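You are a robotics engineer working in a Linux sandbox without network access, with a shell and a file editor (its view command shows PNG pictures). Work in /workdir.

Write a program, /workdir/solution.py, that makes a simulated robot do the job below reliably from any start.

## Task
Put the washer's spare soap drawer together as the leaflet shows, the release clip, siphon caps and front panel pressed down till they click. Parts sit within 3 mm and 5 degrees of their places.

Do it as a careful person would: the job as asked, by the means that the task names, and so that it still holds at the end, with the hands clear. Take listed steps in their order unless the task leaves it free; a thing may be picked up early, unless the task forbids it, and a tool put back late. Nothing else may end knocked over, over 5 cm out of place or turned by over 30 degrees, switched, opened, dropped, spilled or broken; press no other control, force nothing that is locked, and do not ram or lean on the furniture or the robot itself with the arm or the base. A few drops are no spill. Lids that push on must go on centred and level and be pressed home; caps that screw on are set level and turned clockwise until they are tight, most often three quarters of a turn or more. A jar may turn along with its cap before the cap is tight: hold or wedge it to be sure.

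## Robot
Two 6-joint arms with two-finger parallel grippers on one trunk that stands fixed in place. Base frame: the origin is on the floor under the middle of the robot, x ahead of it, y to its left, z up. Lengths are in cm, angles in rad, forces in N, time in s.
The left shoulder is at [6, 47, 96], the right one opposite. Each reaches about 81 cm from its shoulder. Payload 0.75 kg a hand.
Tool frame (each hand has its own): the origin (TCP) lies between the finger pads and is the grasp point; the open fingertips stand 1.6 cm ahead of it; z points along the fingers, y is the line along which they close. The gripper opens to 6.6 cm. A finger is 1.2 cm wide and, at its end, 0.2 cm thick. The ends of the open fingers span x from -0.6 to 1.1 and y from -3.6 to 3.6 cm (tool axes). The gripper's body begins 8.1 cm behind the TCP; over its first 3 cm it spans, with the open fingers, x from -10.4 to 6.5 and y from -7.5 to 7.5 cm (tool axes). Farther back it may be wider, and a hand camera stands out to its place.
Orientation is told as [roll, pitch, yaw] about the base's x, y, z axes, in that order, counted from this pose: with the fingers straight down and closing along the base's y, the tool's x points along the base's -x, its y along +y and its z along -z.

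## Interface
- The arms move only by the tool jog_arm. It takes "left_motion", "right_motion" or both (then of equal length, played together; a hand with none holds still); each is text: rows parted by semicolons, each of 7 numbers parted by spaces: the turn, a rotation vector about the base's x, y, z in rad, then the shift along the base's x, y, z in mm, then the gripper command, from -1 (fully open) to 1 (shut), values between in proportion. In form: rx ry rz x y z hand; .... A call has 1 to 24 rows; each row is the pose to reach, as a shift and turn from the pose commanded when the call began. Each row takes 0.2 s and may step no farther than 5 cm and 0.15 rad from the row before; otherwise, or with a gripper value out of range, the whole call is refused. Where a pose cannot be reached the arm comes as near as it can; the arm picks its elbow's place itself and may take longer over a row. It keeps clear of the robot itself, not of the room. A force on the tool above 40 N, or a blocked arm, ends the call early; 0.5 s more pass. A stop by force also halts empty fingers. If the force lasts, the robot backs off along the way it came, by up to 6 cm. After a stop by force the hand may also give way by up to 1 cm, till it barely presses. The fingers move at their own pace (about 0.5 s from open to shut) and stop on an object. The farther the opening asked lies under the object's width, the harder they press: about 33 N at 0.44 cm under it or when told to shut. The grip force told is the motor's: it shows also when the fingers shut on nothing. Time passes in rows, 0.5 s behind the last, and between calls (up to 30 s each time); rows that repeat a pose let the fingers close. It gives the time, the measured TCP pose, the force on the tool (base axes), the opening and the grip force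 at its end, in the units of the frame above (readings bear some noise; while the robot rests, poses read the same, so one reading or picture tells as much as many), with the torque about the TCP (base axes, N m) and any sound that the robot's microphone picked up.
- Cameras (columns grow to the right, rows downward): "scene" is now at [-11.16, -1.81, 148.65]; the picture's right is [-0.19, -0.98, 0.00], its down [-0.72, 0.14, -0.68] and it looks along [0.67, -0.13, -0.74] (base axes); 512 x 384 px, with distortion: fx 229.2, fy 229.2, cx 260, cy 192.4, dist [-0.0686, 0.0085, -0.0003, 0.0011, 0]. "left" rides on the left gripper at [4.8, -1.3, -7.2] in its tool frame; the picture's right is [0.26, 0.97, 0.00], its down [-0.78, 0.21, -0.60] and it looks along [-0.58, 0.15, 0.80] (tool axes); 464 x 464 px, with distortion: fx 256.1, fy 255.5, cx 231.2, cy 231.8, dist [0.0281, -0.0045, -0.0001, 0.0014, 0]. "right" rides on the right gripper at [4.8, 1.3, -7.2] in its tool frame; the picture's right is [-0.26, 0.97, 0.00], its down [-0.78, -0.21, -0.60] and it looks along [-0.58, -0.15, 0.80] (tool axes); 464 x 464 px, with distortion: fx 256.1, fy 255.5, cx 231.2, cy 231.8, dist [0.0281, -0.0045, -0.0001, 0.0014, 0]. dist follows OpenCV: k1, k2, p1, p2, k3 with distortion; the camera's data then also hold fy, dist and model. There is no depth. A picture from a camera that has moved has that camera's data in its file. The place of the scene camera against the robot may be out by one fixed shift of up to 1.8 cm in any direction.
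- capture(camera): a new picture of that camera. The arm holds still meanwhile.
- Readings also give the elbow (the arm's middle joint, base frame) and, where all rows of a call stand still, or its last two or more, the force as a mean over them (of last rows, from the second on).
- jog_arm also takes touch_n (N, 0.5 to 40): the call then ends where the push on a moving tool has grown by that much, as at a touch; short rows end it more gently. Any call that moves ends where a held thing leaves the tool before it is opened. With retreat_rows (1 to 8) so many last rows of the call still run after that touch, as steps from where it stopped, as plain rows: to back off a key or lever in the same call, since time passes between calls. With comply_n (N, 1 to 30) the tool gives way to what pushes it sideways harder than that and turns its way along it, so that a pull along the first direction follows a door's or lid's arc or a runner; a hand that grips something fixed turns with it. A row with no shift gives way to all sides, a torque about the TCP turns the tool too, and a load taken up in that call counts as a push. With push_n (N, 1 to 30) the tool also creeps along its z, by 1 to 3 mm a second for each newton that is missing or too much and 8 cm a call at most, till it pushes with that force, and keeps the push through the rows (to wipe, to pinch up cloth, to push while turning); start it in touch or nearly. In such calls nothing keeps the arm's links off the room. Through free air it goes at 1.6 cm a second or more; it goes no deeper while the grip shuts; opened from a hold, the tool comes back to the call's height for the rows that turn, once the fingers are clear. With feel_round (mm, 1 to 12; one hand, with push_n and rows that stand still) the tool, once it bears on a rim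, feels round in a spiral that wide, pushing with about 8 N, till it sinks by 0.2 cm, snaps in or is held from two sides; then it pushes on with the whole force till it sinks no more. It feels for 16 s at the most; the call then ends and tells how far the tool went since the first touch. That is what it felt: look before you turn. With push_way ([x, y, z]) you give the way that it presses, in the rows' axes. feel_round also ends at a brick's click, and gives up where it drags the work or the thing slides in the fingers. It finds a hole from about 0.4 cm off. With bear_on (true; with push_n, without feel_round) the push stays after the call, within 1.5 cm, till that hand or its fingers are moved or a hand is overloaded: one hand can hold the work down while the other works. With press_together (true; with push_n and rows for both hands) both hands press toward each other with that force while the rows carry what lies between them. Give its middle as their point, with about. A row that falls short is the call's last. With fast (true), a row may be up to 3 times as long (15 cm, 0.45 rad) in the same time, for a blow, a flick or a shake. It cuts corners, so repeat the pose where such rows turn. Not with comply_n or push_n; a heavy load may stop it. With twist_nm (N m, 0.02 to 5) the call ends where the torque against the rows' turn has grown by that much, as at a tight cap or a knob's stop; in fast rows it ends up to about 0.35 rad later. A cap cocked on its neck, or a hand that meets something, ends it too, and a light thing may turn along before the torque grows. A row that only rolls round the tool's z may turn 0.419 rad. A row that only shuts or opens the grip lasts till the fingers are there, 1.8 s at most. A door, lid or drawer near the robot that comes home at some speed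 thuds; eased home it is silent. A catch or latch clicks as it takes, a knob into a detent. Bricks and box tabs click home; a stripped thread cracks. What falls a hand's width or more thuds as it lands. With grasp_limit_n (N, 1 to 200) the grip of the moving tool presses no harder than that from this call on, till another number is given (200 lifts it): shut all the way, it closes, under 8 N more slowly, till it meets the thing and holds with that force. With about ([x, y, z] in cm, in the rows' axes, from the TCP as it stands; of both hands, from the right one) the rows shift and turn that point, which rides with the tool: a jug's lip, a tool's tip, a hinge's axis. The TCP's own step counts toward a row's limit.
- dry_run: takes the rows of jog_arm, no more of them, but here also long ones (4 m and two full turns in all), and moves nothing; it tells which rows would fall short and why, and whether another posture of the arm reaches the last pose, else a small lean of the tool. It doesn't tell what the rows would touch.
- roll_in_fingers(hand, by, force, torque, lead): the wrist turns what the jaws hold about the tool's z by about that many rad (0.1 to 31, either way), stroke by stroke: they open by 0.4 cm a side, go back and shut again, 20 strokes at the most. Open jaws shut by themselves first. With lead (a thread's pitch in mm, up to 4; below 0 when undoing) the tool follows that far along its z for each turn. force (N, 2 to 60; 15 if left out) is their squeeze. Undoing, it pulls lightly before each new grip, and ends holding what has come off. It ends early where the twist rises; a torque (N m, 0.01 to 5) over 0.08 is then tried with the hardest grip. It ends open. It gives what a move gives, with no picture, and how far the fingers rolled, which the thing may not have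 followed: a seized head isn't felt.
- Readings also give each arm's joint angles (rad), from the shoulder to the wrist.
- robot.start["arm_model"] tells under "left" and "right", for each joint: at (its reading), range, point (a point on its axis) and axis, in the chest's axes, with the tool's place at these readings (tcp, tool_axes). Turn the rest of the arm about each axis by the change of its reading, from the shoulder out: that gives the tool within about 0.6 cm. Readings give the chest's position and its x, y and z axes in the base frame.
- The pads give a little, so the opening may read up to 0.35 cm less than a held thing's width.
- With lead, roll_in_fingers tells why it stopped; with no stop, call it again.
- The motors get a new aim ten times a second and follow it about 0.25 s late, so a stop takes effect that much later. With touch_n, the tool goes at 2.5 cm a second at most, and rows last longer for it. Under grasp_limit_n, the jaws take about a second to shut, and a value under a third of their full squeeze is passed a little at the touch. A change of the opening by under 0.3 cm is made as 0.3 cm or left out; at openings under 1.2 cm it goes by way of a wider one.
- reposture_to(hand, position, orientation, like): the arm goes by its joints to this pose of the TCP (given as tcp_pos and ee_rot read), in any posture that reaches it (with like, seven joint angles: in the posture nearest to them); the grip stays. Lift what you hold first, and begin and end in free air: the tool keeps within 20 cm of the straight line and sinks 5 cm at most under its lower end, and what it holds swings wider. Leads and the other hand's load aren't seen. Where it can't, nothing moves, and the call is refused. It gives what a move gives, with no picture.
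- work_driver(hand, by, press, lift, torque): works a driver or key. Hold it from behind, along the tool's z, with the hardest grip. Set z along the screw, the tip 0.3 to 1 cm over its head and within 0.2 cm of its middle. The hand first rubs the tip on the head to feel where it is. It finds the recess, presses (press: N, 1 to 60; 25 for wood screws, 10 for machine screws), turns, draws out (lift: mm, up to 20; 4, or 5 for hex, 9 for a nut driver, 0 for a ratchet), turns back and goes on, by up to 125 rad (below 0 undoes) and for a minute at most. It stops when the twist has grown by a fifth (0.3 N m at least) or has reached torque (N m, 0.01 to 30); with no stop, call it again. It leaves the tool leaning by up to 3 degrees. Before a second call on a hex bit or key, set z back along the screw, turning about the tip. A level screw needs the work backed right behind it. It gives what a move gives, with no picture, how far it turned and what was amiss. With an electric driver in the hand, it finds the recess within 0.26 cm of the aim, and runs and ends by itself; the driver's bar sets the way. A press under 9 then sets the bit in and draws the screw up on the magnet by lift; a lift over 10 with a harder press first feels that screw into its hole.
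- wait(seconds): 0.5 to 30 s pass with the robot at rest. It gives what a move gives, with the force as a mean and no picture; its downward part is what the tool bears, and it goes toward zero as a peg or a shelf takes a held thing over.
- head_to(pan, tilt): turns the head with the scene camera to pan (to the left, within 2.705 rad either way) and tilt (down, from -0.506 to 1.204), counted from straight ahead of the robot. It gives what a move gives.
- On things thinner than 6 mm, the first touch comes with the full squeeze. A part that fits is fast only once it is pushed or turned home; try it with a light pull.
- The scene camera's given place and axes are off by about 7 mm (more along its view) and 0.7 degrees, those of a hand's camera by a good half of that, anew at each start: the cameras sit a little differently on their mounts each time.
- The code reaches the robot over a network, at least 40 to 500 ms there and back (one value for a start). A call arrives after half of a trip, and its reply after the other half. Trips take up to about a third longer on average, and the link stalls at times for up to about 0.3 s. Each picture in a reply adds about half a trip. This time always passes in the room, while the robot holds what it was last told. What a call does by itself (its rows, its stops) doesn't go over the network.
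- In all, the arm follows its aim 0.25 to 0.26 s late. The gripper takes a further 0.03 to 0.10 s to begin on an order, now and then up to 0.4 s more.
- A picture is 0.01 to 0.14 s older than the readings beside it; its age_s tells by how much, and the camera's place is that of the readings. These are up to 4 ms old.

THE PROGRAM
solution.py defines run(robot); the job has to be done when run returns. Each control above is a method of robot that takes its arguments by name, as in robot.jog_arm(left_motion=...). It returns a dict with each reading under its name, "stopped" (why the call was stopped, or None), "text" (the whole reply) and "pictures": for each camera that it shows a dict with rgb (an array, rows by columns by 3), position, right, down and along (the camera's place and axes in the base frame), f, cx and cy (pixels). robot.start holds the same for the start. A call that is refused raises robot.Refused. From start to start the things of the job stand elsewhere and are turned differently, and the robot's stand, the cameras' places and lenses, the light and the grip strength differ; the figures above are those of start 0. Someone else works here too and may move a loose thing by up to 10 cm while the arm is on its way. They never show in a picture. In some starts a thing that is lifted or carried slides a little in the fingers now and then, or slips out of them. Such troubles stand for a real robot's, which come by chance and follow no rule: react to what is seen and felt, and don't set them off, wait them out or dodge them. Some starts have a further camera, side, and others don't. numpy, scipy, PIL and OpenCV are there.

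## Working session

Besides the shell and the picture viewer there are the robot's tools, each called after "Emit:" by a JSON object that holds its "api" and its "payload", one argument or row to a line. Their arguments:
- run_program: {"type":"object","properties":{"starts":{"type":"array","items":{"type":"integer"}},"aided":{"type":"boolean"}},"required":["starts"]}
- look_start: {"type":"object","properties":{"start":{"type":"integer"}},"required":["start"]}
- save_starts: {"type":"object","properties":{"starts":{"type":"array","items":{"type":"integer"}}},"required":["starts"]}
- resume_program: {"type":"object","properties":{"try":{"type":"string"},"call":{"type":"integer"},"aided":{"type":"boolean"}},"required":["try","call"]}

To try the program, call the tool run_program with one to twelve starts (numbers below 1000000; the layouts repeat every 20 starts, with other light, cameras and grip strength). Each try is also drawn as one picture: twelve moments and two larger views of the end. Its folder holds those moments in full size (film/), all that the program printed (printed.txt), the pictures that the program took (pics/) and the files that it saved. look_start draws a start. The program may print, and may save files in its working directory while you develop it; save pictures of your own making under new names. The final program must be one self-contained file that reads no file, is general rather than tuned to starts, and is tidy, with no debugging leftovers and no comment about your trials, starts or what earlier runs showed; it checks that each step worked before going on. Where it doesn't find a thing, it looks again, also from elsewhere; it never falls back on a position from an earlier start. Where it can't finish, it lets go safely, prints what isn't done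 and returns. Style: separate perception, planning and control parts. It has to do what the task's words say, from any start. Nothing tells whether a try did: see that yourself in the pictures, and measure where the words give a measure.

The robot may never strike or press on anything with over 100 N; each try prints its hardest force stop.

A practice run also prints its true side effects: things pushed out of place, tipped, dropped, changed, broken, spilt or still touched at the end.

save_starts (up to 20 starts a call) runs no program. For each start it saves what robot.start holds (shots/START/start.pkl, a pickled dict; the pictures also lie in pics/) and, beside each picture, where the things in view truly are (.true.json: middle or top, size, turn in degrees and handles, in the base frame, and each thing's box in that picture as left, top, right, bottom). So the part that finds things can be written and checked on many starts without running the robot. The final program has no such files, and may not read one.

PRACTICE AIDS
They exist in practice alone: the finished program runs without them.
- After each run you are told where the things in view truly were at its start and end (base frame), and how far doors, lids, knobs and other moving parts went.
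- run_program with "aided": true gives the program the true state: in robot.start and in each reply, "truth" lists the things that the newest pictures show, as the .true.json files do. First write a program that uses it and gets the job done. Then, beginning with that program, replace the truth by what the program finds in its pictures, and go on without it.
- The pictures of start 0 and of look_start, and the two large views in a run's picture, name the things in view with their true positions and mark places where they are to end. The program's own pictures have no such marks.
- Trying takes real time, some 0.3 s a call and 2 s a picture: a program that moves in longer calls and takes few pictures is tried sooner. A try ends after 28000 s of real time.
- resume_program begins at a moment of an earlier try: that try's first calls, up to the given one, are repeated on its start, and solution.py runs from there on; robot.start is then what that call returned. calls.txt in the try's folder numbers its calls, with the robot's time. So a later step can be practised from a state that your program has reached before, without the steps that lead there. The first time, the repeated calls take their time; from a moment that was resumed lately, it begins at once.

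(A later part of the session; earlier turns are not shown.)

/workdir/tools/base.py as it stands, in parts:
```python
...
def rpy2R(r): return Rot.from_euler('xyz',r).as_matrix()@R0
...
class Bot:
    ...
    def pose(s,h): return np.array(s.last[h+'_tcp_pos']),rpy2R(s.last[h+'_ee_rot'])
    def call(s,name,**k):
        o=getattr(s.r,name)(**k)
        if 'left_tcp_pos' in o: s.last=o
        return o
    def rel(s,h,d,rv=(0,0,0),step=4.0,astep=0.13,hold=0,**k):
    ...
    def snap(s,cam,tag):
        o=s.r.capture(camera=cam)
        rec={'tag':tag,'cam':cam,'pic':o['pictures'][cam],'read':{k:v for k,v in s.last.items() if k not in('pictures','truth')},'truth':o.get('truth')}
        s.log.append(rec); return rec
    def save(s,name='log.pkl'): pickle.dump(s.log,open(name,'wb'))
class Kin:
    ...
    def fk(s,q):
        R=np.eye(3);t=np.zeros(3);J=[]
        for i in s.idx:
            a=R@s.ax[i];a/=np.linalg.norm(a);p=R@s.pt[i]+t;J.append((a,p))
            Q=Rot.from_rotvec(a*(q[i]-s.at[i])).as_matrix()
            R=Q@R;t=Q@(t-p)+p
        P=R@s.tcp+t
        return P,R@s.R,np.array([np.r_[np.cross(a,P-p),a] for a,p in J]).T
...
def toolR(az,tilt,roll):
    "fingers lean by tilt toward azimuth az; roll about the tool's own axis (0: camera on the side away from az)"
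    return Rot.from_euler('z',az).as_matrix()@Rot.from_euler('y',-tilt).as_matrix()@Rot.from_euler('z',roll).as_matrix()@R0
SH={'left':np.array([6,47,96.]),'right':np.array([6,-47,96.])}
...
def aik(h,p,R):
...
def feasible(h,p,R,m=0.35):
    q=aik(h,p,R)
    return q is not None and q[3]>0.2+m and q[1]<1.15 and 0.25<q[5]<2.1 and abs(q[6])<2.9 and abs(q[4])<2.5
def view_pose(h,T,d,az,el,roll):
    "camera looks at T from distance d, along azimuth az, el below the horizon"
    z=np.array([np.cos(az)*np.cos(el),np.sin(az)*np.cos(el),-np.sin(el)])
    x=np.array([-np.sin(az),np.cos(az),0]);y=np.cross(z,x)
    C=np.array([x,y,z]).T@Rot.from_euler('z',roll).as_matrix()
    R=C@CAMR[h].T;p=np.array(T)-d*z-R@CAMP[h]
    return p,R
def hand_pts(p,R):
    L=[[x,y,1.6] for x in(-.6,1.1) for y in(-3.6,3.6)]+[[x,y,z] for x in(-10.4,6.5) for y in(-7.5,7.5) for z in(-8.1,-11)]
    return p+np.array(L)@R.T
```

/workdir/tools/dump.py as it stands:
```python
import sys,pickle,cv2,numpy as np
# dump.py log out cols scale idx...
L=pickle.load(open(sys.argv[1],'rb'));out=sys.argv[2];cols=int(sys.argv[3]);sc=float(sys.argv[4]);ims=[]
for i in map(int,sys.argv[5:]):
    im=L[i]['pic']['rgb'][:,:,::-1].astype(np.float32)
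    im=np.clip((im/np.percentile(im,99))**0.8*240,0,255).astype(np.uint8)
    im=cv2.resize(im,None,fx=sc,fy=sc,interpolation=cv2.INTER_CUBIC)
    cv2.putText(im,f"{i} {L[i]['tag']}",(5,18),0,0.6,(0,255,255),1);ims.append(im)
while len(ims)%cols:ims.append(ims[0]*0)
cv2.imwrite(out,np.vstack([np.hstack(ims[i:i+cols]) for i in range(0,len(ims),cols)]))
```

View /workdir/v/a.png

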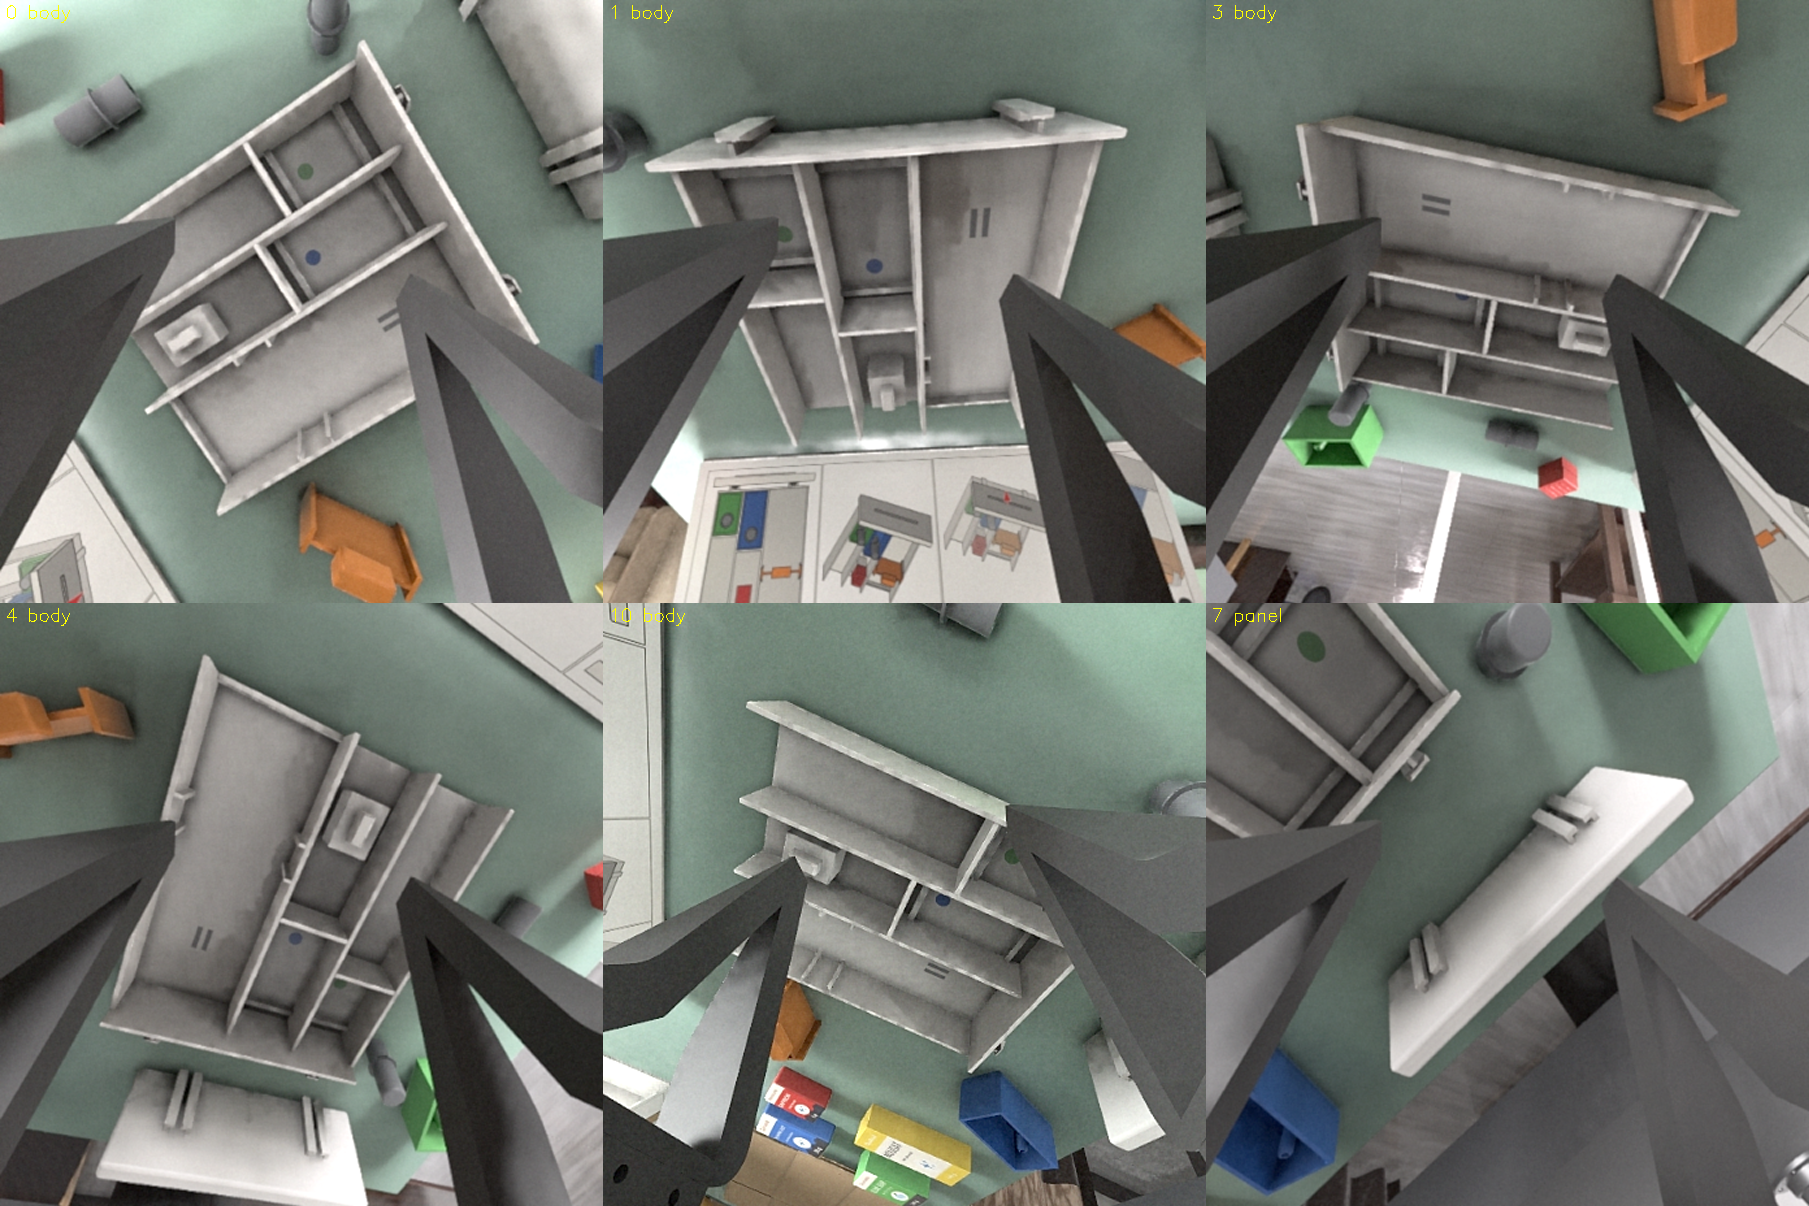

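Emit:
{"api": "run_program", "payload": {
  "starts": [0],
  "aided": true
}}

```text
start 0: the program ran to its end; ended at 201 s after 72 calls; force stops 0; side effects: none; picture: runs/005_start0/film.png
truly, at the start (base frame, cm): soap drawer body middle [48.7, 5.2, 76.4], turned -88.0 degrees; softener insert middle [30.8, 21.6, 75.9], turned 63.0 degrees; bleach insert middle [36.9, -14.0, 75.9], turned 108.0 degrees; liquid detergent gate middle [53.0, 20.1, 76.8], turned 124.0 degrees; siphon cap middle [39.1, -6.9, 76.4], turned -20.0 degrees; siphon cap middle [52.9, -10.0, 74.9], turned 0.0 degrees; release clip middle [58.7, -15.0, 75.1], turned -35.0 degrees; drawer front panel middle [30.5, 1.1, 77.6], turned -89.0 degrees; almond nougat box middle [35.0, 35.0, 75.3], turned -88.0 degrees; saffron tin middle [49.5, 35.5, 75.2], turned -95.0 degrees; olive soap box middle [34.0, 43.8, 75.7], turned -88.0 degrees; sewing kit tin middle [48.0, 44.0, 75.2], turned -92.0 degrees; soap drawer leaflet middle [76.0, 7.3, 87.3], turned -92.0 degrees
truly, at the end (base frame, cm): soap drawer body middle [48.7, 5.2, 76.4], turned -88.0 degrees; softener insert middle [30.8, 21.6, 75.9], turned 63.0 degrees; bleach insert middle [36.9, -14.0, 75.9], turned 108.0 degrees; liquid detergent gate middle [53.0, 20.1, 76.8], turned 124.0 degrees; siphon cap middle [39.1, -6.9, 76.4], turned -20.0 degrees; siphon cap middle [52.9, -10.0, 74.9], turned 0.0 degrees; release clip middle [58.7, -15.0, 75.1], turned -35.0 degrees; drawer front panel middle [30.5, 1.1, 77.6], turned -89.0 degrees; almond nougat box middle [35.0, 35.0, 75.3], turned -88.0 degrees; olive soap box middle [34.0, 43.8, 75.7], turned -88.0 degrees; saffron tin middle [49.5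, 35.5, 75.2], turned -95.0 degrees; sewing kit tin middle [48.0, 44.0, 75.2], turned -92.0 degrees; brown parcel carton right bottom flap middle [32.0, 59.0, 74.5], turned to -0.0 degrees (shut 90.0, open 0.0); brown parcel carton right wall middle [41.0, 59.0, 74.5], turned to 2.0 degrees (shut 90.0, open 0.0); brown parcel carton back bottom flap middle [31.6, 62.5, 75.2], turned to 0.0 degrees (shut 90.0, open 0.0); brown parcel carton back wall middle [41.0, 62.5, 75.2], turned to 178.0 degrees (shut 90.0, open 0.0)
truly, parts that move: brown parcel carton right bottom flap turns from 90 (shut) to 0 (open) degrees: -0 at the start, -0 to -0 on the way, -0 at the end; brown parcel carton back bottom flap turns from 90 (shut) to 0 (open) degrees: 0 at the start, 0 to 0 on the way, 0 at the end; brown parcel carton back wall turns from 90 (shut) to 0 (open) degrees: 178 at the start, 178 to 178 on the way, 178 at the end; brown parcel carton right top flap turns from 90 (shut) to 0 (open) degrees: -0 at the start, -0 to -0 on the way, -0 at the end; brown parcel carton back top flap turns from 90 (shut) to 0 (open) degrees: 0 at the start, 0 to 0 on the way, 0 at the end; brown parcel carton right wall turns from 90 (shut) to 0 (open) degrees: 2 at the start, 2 to 2 on the way, 2 at the end
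[ 9.26046288e-01  3.84021612e-01  0.00000000e+00  1.32516766e+00
 -1.33068004e-03  1.44899416e+00  9.20155922e-01] [0.925, 0.384, 0.0, 1.326, 0.0, 1.449, 0.92]
[ 5.54419626e-01  1.44877016e-01  0.00000000e+00  1.50763626e+00
 -5.28966552e-04  1.50349183e+00  5.51411003e-01] [0.555, 0.145, 0.0, 1.508, 0.0, 1.504, 0.55]
0 bodyF [-0.19  0.32 -0.11]
1 bodyF [ 0.35 -0.16  0.32]
2 bodyF [-0.6  -0.21 -0.28]
3 bodyB [ 0.3   0.04 -0.29]
4 bodyB [ 0.04 -0.3   0.49]
5 bodyB [ 0.02  0.38 -0.23]
6 gate [ 0.12 -0.11  0.46]
7 gate [-0.32  0.15 -0.47]
8 gate [-0.12 -0.4   0.32]
9 gate [0.22 0.04 0.15]
10 soft [0.24 0.06 0.09]
11 soft [ 0.   -0.08  0.11]
solution.py:90: RuntimeWarning: invalid value encountered in scalar power
  P=[(a+np.array([0,0,7*np.sin(np.pi*i/n)**.6]),c) for i,(a,c) in enumerate(P)]
motion must be text of numbers, spaces and semicolons
12 soft [-0.66  0.25  2.7 ]
13 soft [0.   0.35 0.27]
14 bodyB [-0.21 -0.7  -1.  ]
15 bodyB [0.16 0.32 0.19]
16 bleach [-0.23  0.26  0.19]
17 bleach [ 0.17 -0.11  0.75]
18 bleach [-0.22 -0.15 -0.55]
19 cap [ 0.59 -0.39  0.78]
20 cap [-0.16 -0.01 -0.16]
21 cap [-0.17  0.05 -0.56]
22 cap [0.26 0.04 0.09]
23 cap [-0.15  0.19  0.42]
24 clip [ 0.08 -0.18 -0.34]
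25 clip [-0.16 -0.09 -0.08]
26 clip [-0.02  0.21 -0.03]
```

```bash
cd /workdir; cat > tools/crop.py <<'E'
import sys,pickle,cv2,numpy as np
# crop.py log out cols size zoom idx[:cx:cy]...
L=pickle.load(open(sys.argv[1],'rb'));out=sys.argv[2];cols=int(sys.argv[3]);S=int(sys.argv[4]);sc=float(sys.argv[5]);ims=[]
for a in sys.argv[6:]:
    a=list(map(int,a.split(':')))+[232,232];i,cx,cy=a[:3]
    im=L[i]['pic']['rgb'][:,:,::-1].astype(np.float32)
    im=cv2.getRectSubPix(im,(S,S),(cx-.5,cy-.5))
    im=np.clip((im/np.percentile(im,99))**0.8*240,0,255).astype(np.uint8)
    im=cv2.resize(im,None,fx=sc,fy=sc,interpolation=cv2.INTER_CUBIC)
    cv2.putText(im,f"{i} {L[i]['tag']}",(5,18),0,0.6,(0,255,255),1);ims.append(im)
while len(ims)%cols:ims.append(ims[0]*0)
cv2.imwrite(out,np.vstack([np.hstack(ims[i:i+cols]) for i in range(0,len(ims),cols)]))
E
python3 tools/crop.py runs/005_start0/log.pkl v/a.png 3 260 2.2 0 1 3 4 5 14; python3 tools/crop.py runs/005_start0/log.pkl v/b.png 5 180 2 6 7 8 9 10 11 13 16 17 18 19 21 22 24 26
```

```text
(no output)
```

View /workdir/v/a.png

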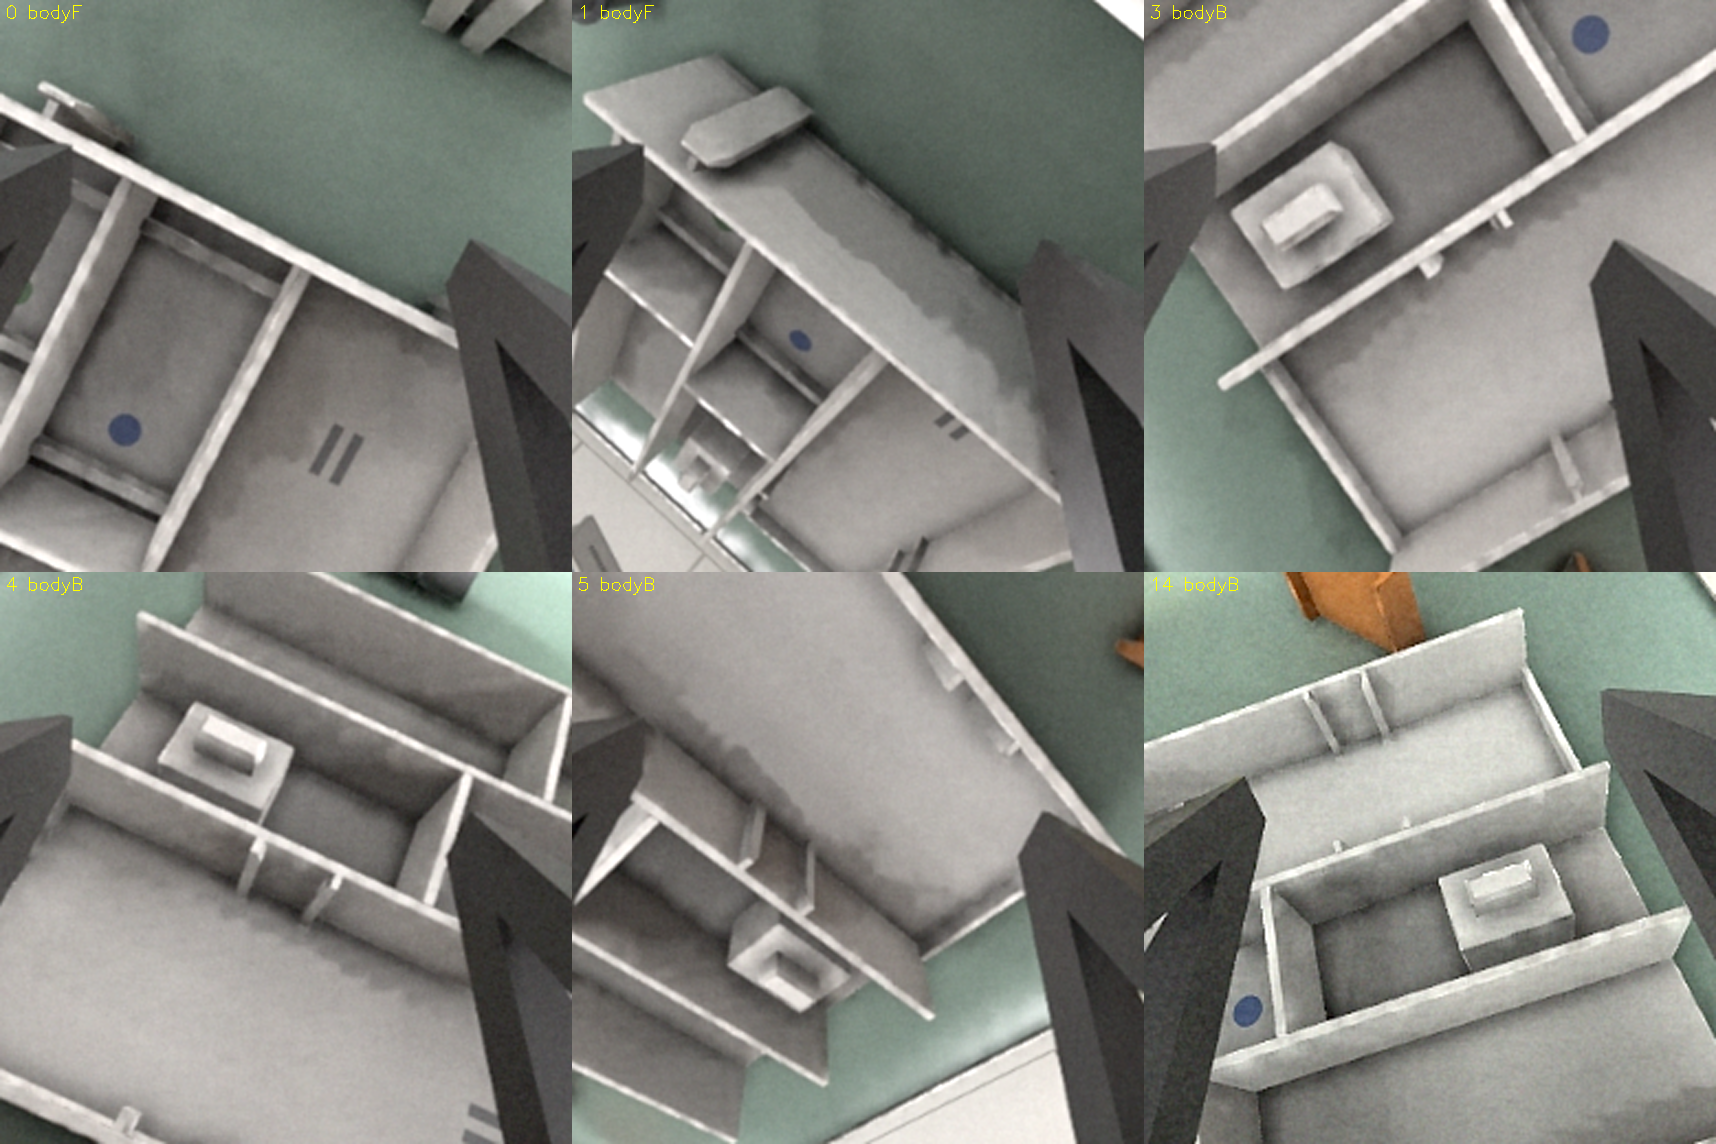

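View /workdir/v/b.png

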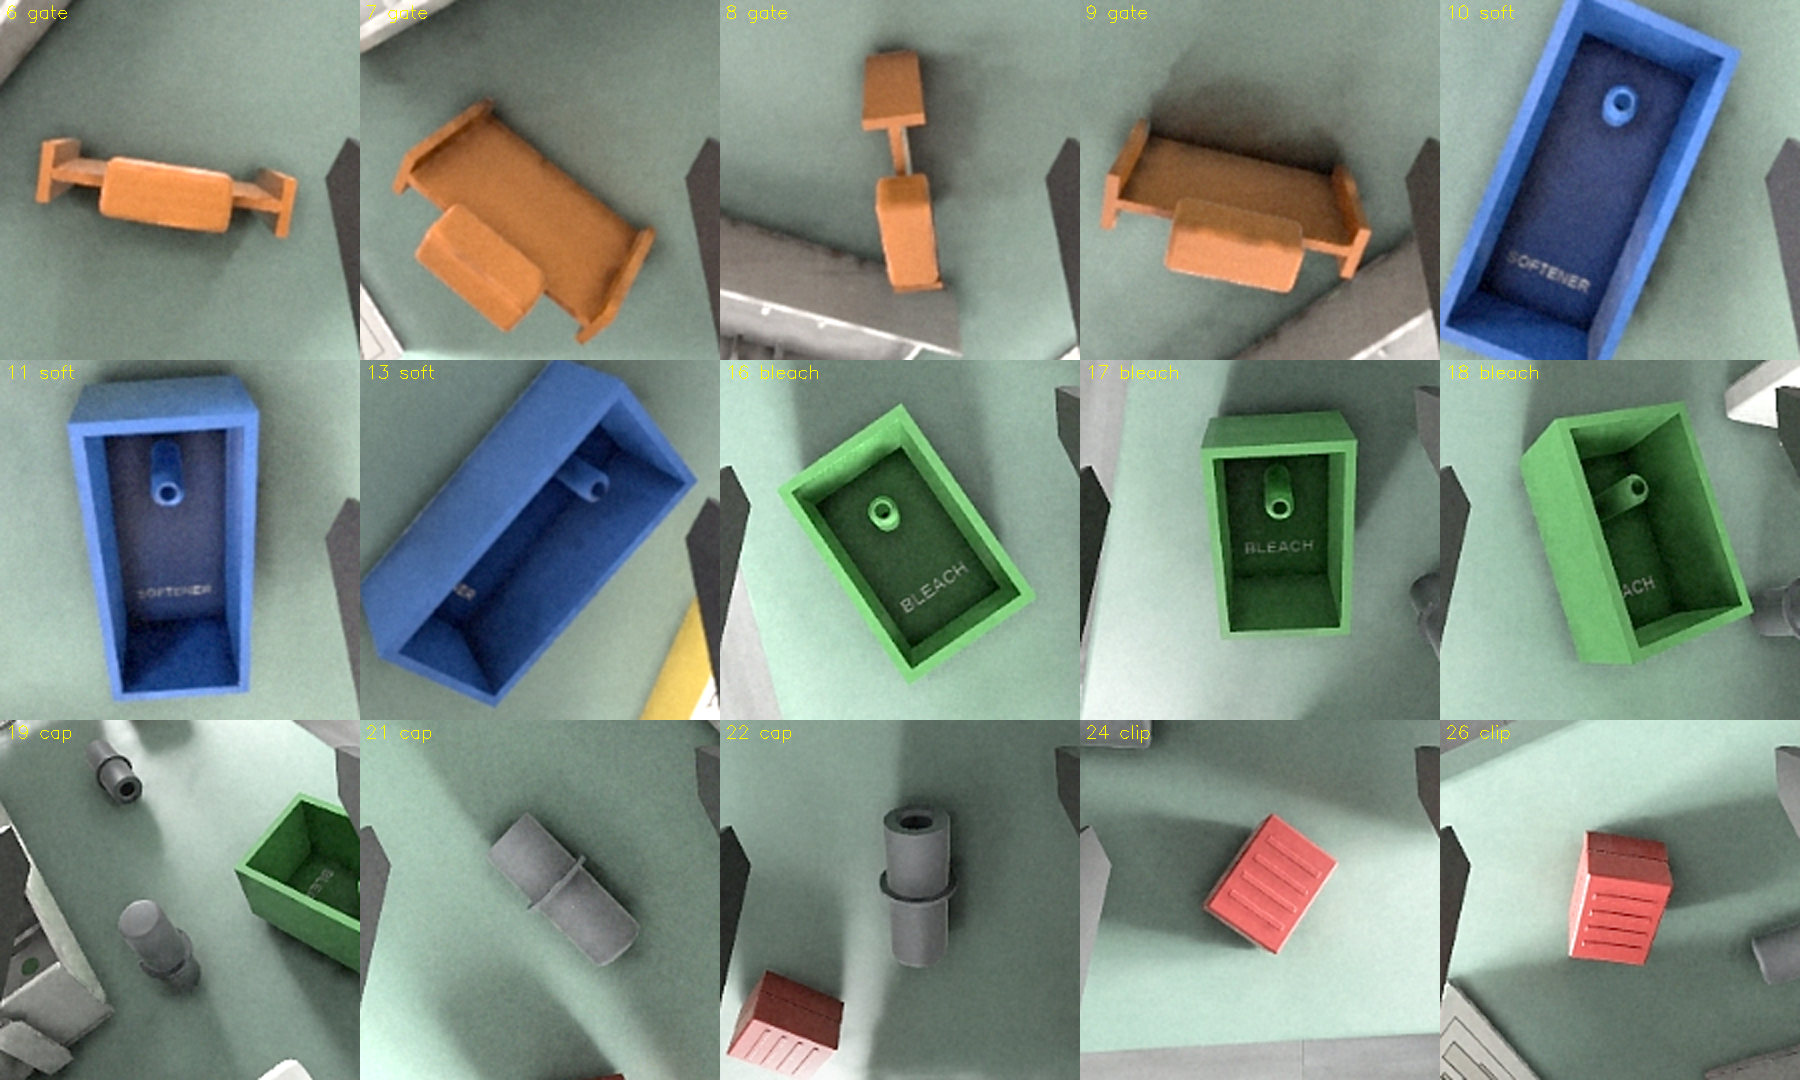

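```bash
cd /workdir
cat > /tmp/ba.py <<'E'
import sys;sys.path.insert(0,'/workdir/tools')
from base import *
from scipy.optimize import least_squares
np.set_printoptions(precision=2,suppress=True)
L=pickle.load(open('/workdir/runs/004_start0/log.pkl','rb'))
par=dict(yf=-9.5,h=4.2,w1=-7.8,w2=-1,w3=3.4,w4=7.8,cb=0,cg=-2.5,yb=-2,yg=-4.5,ys=6.5,zs=4)
def pts(p):
    return dict(FR=(8.5,p['yf'],4.8),FL=(-8.5,p['yf'],4.8),R1=(p['w1'],10.35,p['h']),R2=(p['w2'],10.35,p['h']),R3=(p['w3'],10.35,p['h']),R4=(p['w4'],10.35,p['h']),
     F2=(p['w2'],p['yf']+.15,p['h']),F3=(p['w3'],p['yf']+.15,p['h']),B=((p['w2']+p['w3'])/2,p['yb'],.3),G=((p['w4']+p['w3'])/2,p['yg'],.3),
     CB2=(p['w2']+.15,p['cb'],p['h']),CB3=(p['w3']-.15,p['cb'],p['h']),CG3=(p['w3']+.15,p['cg'],p['h']),CG4=(p['w4']-.15,p['cg'],p['h']),S=((p['w2']+p['w3'])/2,p['ys'],p['zs']))
obs={0:((0,0),dict(FR=(362,42),FL=(537,342),R1=(219,514),R2=(148,410),G=(305,172),B=(313,257),F2=(444,225),F3=(399,148),CB3=(258,246),CB2=(300,311),CG4=(246,144),CG3=(289,211),S=(184,340))),
1:((603,0),dict(FR=(648,166),FL=(1126,132),R4=(796,444),R3=(860,438),R2=(923,430),G=(784,233),B=(874,266),F2=(913,158),F3=(797,166),CB3=(841,332),CB2=(916,328),S=(888,398))),
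4:((0,603),dict(FL=(101,1023),FR=(353,1081),R1=(207,656),R2=(356,735),R3=(437,776),R4=(511,811),B=(295,938),F2=(230,1031),F3=(293,1047),CB2=(282,918),CB3=(346,940),CG3=(337,975),CG4=(392,992),S=(363,824))),
3:((1206,0),dict(FL=(1300,126),FR=(1342,392),R1=(1738,212),R4=(1613,428),F2=(1368,273),F3=(1347,328),CB2=(1494,301),CB3=(1487,353),CG3=(1449,351),CG4=(1445,394)))}
Rb=Rot.from_euler('z',-88,degrees=True).as_matrix();tb=np.array([48.7,5.2,74])
K=np.array([[256.1,0,231.2],[0,255.5,231.8],[0,0,1]]);D=np.array([0.0281,-0.0045,-0.0001,0.0014,0])
x0=list(par.values())
for i in obs:
    p=L[i]['pic'];C=np.array([p['right'],p['down'],p['along']]);x0+=[*Rot.from_matrix(C@Rb).as_rotvec(),*(C@(tb-p['position']))]
def f(x):
    P=pts(dict(zip(par,x)));r=[]
    for k,(i,(o,d)) in enumerate(obs.items()):
        v=x[len(par)+6*k:][:6];uv=cv2.projectPoints(np.array([P[n] for n in d],float),v[:3],v[3:],K,D)[0][:,0]
        r.append((uv-((np.array(list(d.values()))-o+.5)/1.3-.5)).ravel())
    return np.concatenate(r)
s=least_squares(f,x0,loss='soft_l1');print({k:round(v,2) for k,v in zip(par,s.x)},np.std(s.fun))
for k,i in enumerate(obs):
    v=s.x[len(par)+6*k:][:6];C=Rot.from_rotvec(v[:3]).as_matrix()@Rb.T;pos=tb-C.T@v[3:];p=L[i]['pic']
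    print(i,pos-p['position'],np.degrees(Rot.from_matrix(C.T@np.array([p['right'],p['down'],p['along']])).as_rotvec()))
E
python3 /tmp/ba.py
```

```text
{'yf': np.float64(-9.39), 'h': np.float64(3.31), 'w1': np.float64(-8.34), 'w2': np.float64(-0.94), 'w3': np.float64(3.68), 'w4': np.float64(8.42), 'cb': np.float64(-0.01), 'cg': np.float64(-2.47), 'yb': np.float64(-2.42), 'yg': np.float64(-4.83), 'ys': np.float64(6.65), 'zs': np.float64(2.78)} 2.513858084124162
0 [-0.63 -0.95 -1.42] [ 3.16 -0.95 -1.16]
1 [-0.51 -0.46 -1.15] [ 3.03 -3.11 -1.27]
4 [ 0.23 -0.73 -0.53] [ 1.69 -1.72 -1.09]
3 [-0.15 -0.42 -0.88] [ 2.72 -2.73 -1.11]
```

```bash
cd /workdir; cat >> /tmp/ba.py <<'E'
names=list(pts(par));X0=pts(dict(zip(par,s.x)))
x0=np.r_[np.array([X0[n] for n in names]).ravel(),s.x[len(par):]];N=3*len(names)
def g(x):
    P=dict(zip(names,x[:N].reshape(-1,3)));r=[]
    for k,(i,(o,d)) in enumerate(obs.items()):
        v=x[N+6*k:][:6];uv=cv2.projectPoints(np.array([P[n] for n in d],float),v[:3],v[3:],K,D)[0][:,0]
        r.append((uv-((np.array(list(d.values()))-o+.5)/1.3-.5)).ravel())
    r.append(10*np.r_[P['FR']-[8.5,-9.5,4.8],P['FL']-[-8.5,-9.5,4.8],P['R1'][2]-P['F2'][2]])
    return np.concatenate(r)
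s=least_squares(g,x0,loss='soft_l1');print(np.std(s.fun))
for n,p in zip(names,s.x[:N].reshape(-1,3)):print(n,p)
E
python3 /tmp/ba.py | tail -16
```

```text
1.7932069401861643
FR [ 8.5 -9.5  4.8]
FL [-8.5 -9.5  4.8]
R1 [-8.36 10.42  3.7 ]
R2 [-1.   10.41  3.47]
R3 [ 3.68 10.33  3.7 ]
R4 [ 8.43 10.39  3.74]
F2 [-0.94 -8.91  3.7 ]
F3 [ 3.62 -8.97  3.71]
B [ 1.35 -2.35  0.58]
G [ 6.07 -4.73  0.37]
CB2 [-0.79 -0.01  3.67]
CB3 [3.45 0.01 3.59]
CG3 [ 4.08 -2.49  3.51]
CG4 [ 8.13 -2.41  3.74]
S [1.35 6.67 3.12]
```

```bash
cd /workdir; cat >> tools/base.py <<'E'
HOME={'left':[30,35,100],'right':[30,-35,100]}
def move(b,h,p,R,lift=0):
    p0,Rc=b.pose(h);q0=np.array(b.last[h+'_joint angles']);q1=aik(h,p,R);k=b.kin[h]
    n=int(max(2,np.ceil(np.abs(q1-q0).sum()/0.12),np.ceil(np.linalg.norm(p0-p)/3)))+int(lift)
    P=[k.fk(q0+(q1-q0)*i/n)[:2] for i in range(n+1)]
    P=[(a+np.array([0,0,lift*abs(np.sin(np.pi*i/n))]),c) for i,(a,c) in enumerate(P)]
    for j in range(0,n,24):
        a0,c0=P[j]
        rows=[' '.join('%.4f'%v for v in [*Rot.from_matrix(c@c0.T).as_rotvec(),*((a-a0)*10),b.grip[h]]) for a,c in P[j+1:j+25]]
        try:o=b.call('jog_arm',**{h+'_motion':'; '.join(rows)})
        except b.r.Refused as e:print(e);return
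        if o['stopped']:print('STOP',o['stopped']);return
E
cat tools/base.py > solution.py; cat >> solution.py <<'E'
def run(robot):
    np.set_printoptions(precision=2,suppress=True)
    b=Bot(robot);b.kin={h:Kin(robot.start['arm_model'][h]) for h in SH}
    for h in SH:move(b,h,HOME[h],rpy2R([0,0,0]))
    move(b,'left',[45,22,100],rpy2R([0,-1.0,0]))
    move(b,'right',[38,-8,100],rpy2R([0,-0.3,0.2]))
    for g in(-1,-.5,0,.5,1):
        for h in SH:
            b.grip[h]=g;b.rel(h,[0,0,0],hold=2);b.snap(h,'f%.2f'%b.last[h+'_width'])
    for h in SH:b.grip[h]=-.3
    move(b,'left',[32,12,100],toolR(-np.pi/2,0.3,0))
    for az,el in[(90,10),(60,30),(120,30),(90,-30)]:
        T=np.array([32,12,103])
        best=None
        for roll in np.radians(np.arange(0,360,15)):
            p,R=view_pose('right',T,21,np.radians(az),np.radians(el),roll)
            if feasible('right',p,R) and hand_pts(p,R)[:,2].min()>84:
                q=aik('right',p,R);c=abs(q[4])+abs(q[6])*.3
                if best is None or c<best[0]:best=(c,p,R)
        if best:move(b,'right',best[1],best[2]);b.snap('right','side')
    b.grip['left']=b.grip['right']=-1
    move(b,'right',HOME['right'],rpy2R([0,0,0]))
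    move(b,'left',[50,5,87],toolR(0,0.5,0),3)
    b.snap('left','s0')
    for ax in range(3):
        for st in(.1,.1,.1,.1,.1,-.1,-.1,-.1,-.1,-.1,-.1,-.1,.5,-.3):
            d=np.zeros(3);d[ax]=st;p0,Rp=b.pose('left');o=b.rel('left',d);p1,R1=b.pose('left')
            print(d,p1-p0,np.degrees(Rot.from_matrix(R1@Rp.T).as_rotvec()),o['left_ft_force'],o['time_s']);b.snap('left','step')
    b.save()
E
```

```text
(no output)
```

Emit:
{"api": "run_program", "payload": {
  "starts": [0]
}}

```text
start 0: the program ran to its end; ended at 168 s after 128 calls; force stops 0; side effects: none; picture: runs/006_start0/film.png
truly, at the start (base frame, cm): soap drawer body middle [48.7, 5.2, 76.4], turned -88.0 degrees; softener insert middle [30.8, 21.6, 75.9], turned 63.0 degrees; bleach insert middle [36.9, -14.0, 75.9], turned 108.0 degrees; liquid detergent gate middle [53.0, 20.1, 76.8], turned 124.0 degrees; siphon cap middle [39.1, -6.9, 76.4], turned -20.0 degrees; siphon cap middle [52.9, -10.0, 74.9], turned 0.0 degrees; release clip middle [58.7, -15.0, 75.1], turned -35.0 degrees; drawer front panel middle [30.5, 1.1, 77.6], turned -89.0 degrees; almond nougat box middle [35.0, 35.0, 75.3], turned -88.0 degrees; saffron tin middle [49.5, 35.5, 75.2], turned -95.0 degrees; olive soap box middle [34.0, 43.8, 75.7], turned -88.0 degrees; sewing kit tin middle [48.0, 44.0, 75.2], turned -92.0 degrees; soap drawer leaflet middle [76.0, 7.3, 87.3], turned -92.0 degrees
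truly, at the end (base frame, cm): soap drawer body middle [48.7, 5.2, 76.4], turned -88.0 degrees; softener insert middle [30.8, 21.6, 75.9], turned 63.0 degrees; bleach insert middle [36.9, -14.0, 75.9], turned 108.0 degrees; liquid detergent gate middle [53.0, 20.1, 76.8], turned 124.0 degrees; siphon cap middle [39.1, -6.9, 76.4], turned -20.0 degrees; siphon cap middle [52.9, -10.0, 74.9], turned 0.0 degrees; release clip middle [58.7, -15.0, 75.1], turned -35.0 degrees; drawer front panel middle [30.5, 1.1, 77.6], turned -89.0 degrees; soap drawer leaflet middle [76.0, 7.3, 87.3], turned -92.0 degrees; saffron tin middle [49.5, 35.5, 75.2], turned -95.0 degrees; almond nougat box middle [35.0, 35.0, 75.3], turned -88.0 degrees; sewing kit tin middle [48.0, 44.0, 75.2], turned -92.0 degrees; olive soap box middle [34.0, 43.8, 75.7], turned -88.0 degrees
truly, parts that move: brown parcel carton right bottom flap turns from 90 (shut) to 0 (open) degrees: -0 at the start, -0 to -0 on the way, -0 at the end; brown parcel carton back bottom flap turns from 90 (shut) to 0 (open) degrees: 0 at the start, 0 to 0 on the way, 0 at the end; brown parcel carton back wall turns from 90 (shut) to 0 (open) degrees: 178 at the start, 178 to 178 on the way, 178 at the end; brown parcel carton right top flap turns from 90 (shut) to 0 (open) degrees: -0 at the start, -0 to -0 on the way, -0 at the end
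22  0.12 -0.34] [0.15 0.34 0.14] [5.6, -7.6, -0.4] 119.1
[-0.1  0.   0. ] [-0.08 -0.02 -0.02] [0. 0. 0.] [5.6, -6.5, 0.4] 120.6
[-0.1  0.   0. ] [-0.2  -0.04 -0.2 ] [ 0.2   0.05 -0.06] [6.3, -7.8, 0.6] 122.2
[0.5 0.  0. ] [ 0.13 -0.18  0.28] [-0.31 -0.28 -0.22] [-6.0, 7.3, -0.9] 123.7
[-0.3  0.   0. ] [0.01 0.   0.01] [0. 0. 0.] [3.9, -5.3, -0.3] 125.3
[0.  0.1 0. ] [-0.03  0.04 -0.06] [ 0.    0.11 -0.  ] [3.3, -4.6, -0.7] 126.8
[0.  0.1 0. ] [-0.03  0.07 -0.09] [0.2  0.05 0.11] [5.9, -7.3, 0.9] 128.3
[0.  0.1 0. ] [-0.01  0.02 -0.01] [ 0.   -0.   -0.11] [5.4, -7.0, -0.8] 129.8
[0.  0.1 0. ] [-0.18  0.15 -0.42] [ 0.26  0.34 -0.15] [7.7, -9.2, -1.2] 131.3
[0.  0.1 0. ] [ 0.    0.1  -0.15] [0.1  0.11 0.05] [8.5, -10.3, -1.5] 132.8
[ 0.  -0.1  0. ] [0.05 0.05 0.03] [0.   0.   0.06] [1.9, -2.5, -1.9] 134.3
[ 0.  -0.1  0. ] [0.01 0.   0.03] [-0.1  -0.11  0.  ] [1.6, -1.4, -2.3] 135.8
[ 0.  -0.1  0. ] [ 0.01 -0.01  0.04] [0. 0. 0.] [-3.0, 3.5, -2.0] 137.3
[ 0.  -0.1  0. ] [ 0.14 -0.1   0.36] [-0.16 -0.23  0.09] [-5.0, 5.7, -1.4] 138.8
[ 0.  -0.1  0. ] [ 0.07 -0.11  0.31] [-0.2  -0.17  0.23] [-6.1, 8.0, -0.9] 140.3
[ 0.  -0.1  0. ] [ 0.03 -0.15  0.22] [-0.1  -0.17  0.  ] [-6.0, 8.1, -0.7] 141.8
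[ 0.  -0.1  0. ] [-0.11 -0.11  0.01] [ 0.05 -0.06 -0.14] [-7.0, 9.7, 0.7] 143.3
[0.  0.5 0. ] [-0.21  0.23 -0.59] [ 0.41  0.51 -0.18] [5.9, -8.3, -0.3] 144.8
[ 0.  -0.3  0. ] [ 0.01  0.03 -0.01] [0. 0. 0.] [-3.8, 4.8, -2.6] 146.3
[0.  0.  0.1] [0.03 0.03 0.08] [0.   0.   0.06] [-4.5, 4.9, -2.2] 147.8
[0.  0.  0.1] [ 0.15 -0.16  0.43] [-0.16 -0.28  0.03] [-4.2, 5.8, -0.9] 149.3
[0.  0.  0.1] [ 0.01 -0.01  0.03] [-0.1  -0.06 -0.05] [-2.1, 2.0, -1.6] 150.9
[0.  0.  0.1] [-0.01  0.    0.01] [0.1  0.06 0.05] [-3.0, 4.5, -2.1] 152.4
[0.  0.  0.1] [0.   0.01 0.01] [ 0.05  0.06 -0.03] [-3.3, 4.2, -1.3] 153.9
[ 0.   0.  -0.1] [0.01 0.   0.03] [-0.05  0.06  0.03] [-2.1, 3.0, -1.1] 155.4
[ 0.   0.  -0.1] [ 0.01 -0.01  0.02] [0. 0. 0.] [-3.6, 3.8, -0.5] 157.0
[ 0.   0.  -0.1] [ 0.   -0.01  0.01] [-0.   -0.11 -0.  ] [-3.7, 3.8, 0.3] 158.5
[ 0.   0.  -0.1] [ 0.01 -0.02  0.01] [0. 0. 0.] [-3.7, 3.9, 0.5] 160.0
[ 0.   0.  -0.1] [ 0.01 -0.07 -0.01] [-0.2  -0.11 -0.11] [0.6, -1.4, 2.1] 161.5
[ 0.   0.  -0.1] [ 0.02 -0.02 -0.02] [-0.1   0.    0.06] [2.1, -1.9, 2.1] 163.0
[ 0.   0.  -0.1] [ 0.   -0.02 -0.02] [-0.05  0.    0.09] [0.4, -2.1, 2.9] 164.5
[0.  0.  0.5] [ 0.02  0.03 -0.01] [0. 0. 0.] [0.8, 0.3, 0.1] 166.0
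[ 0.   0.  -0.3] [0.   0.01 0.  ] [ 0.1  -0.    0.06] [-5.7, 6.8, 0.4] 167.6
```

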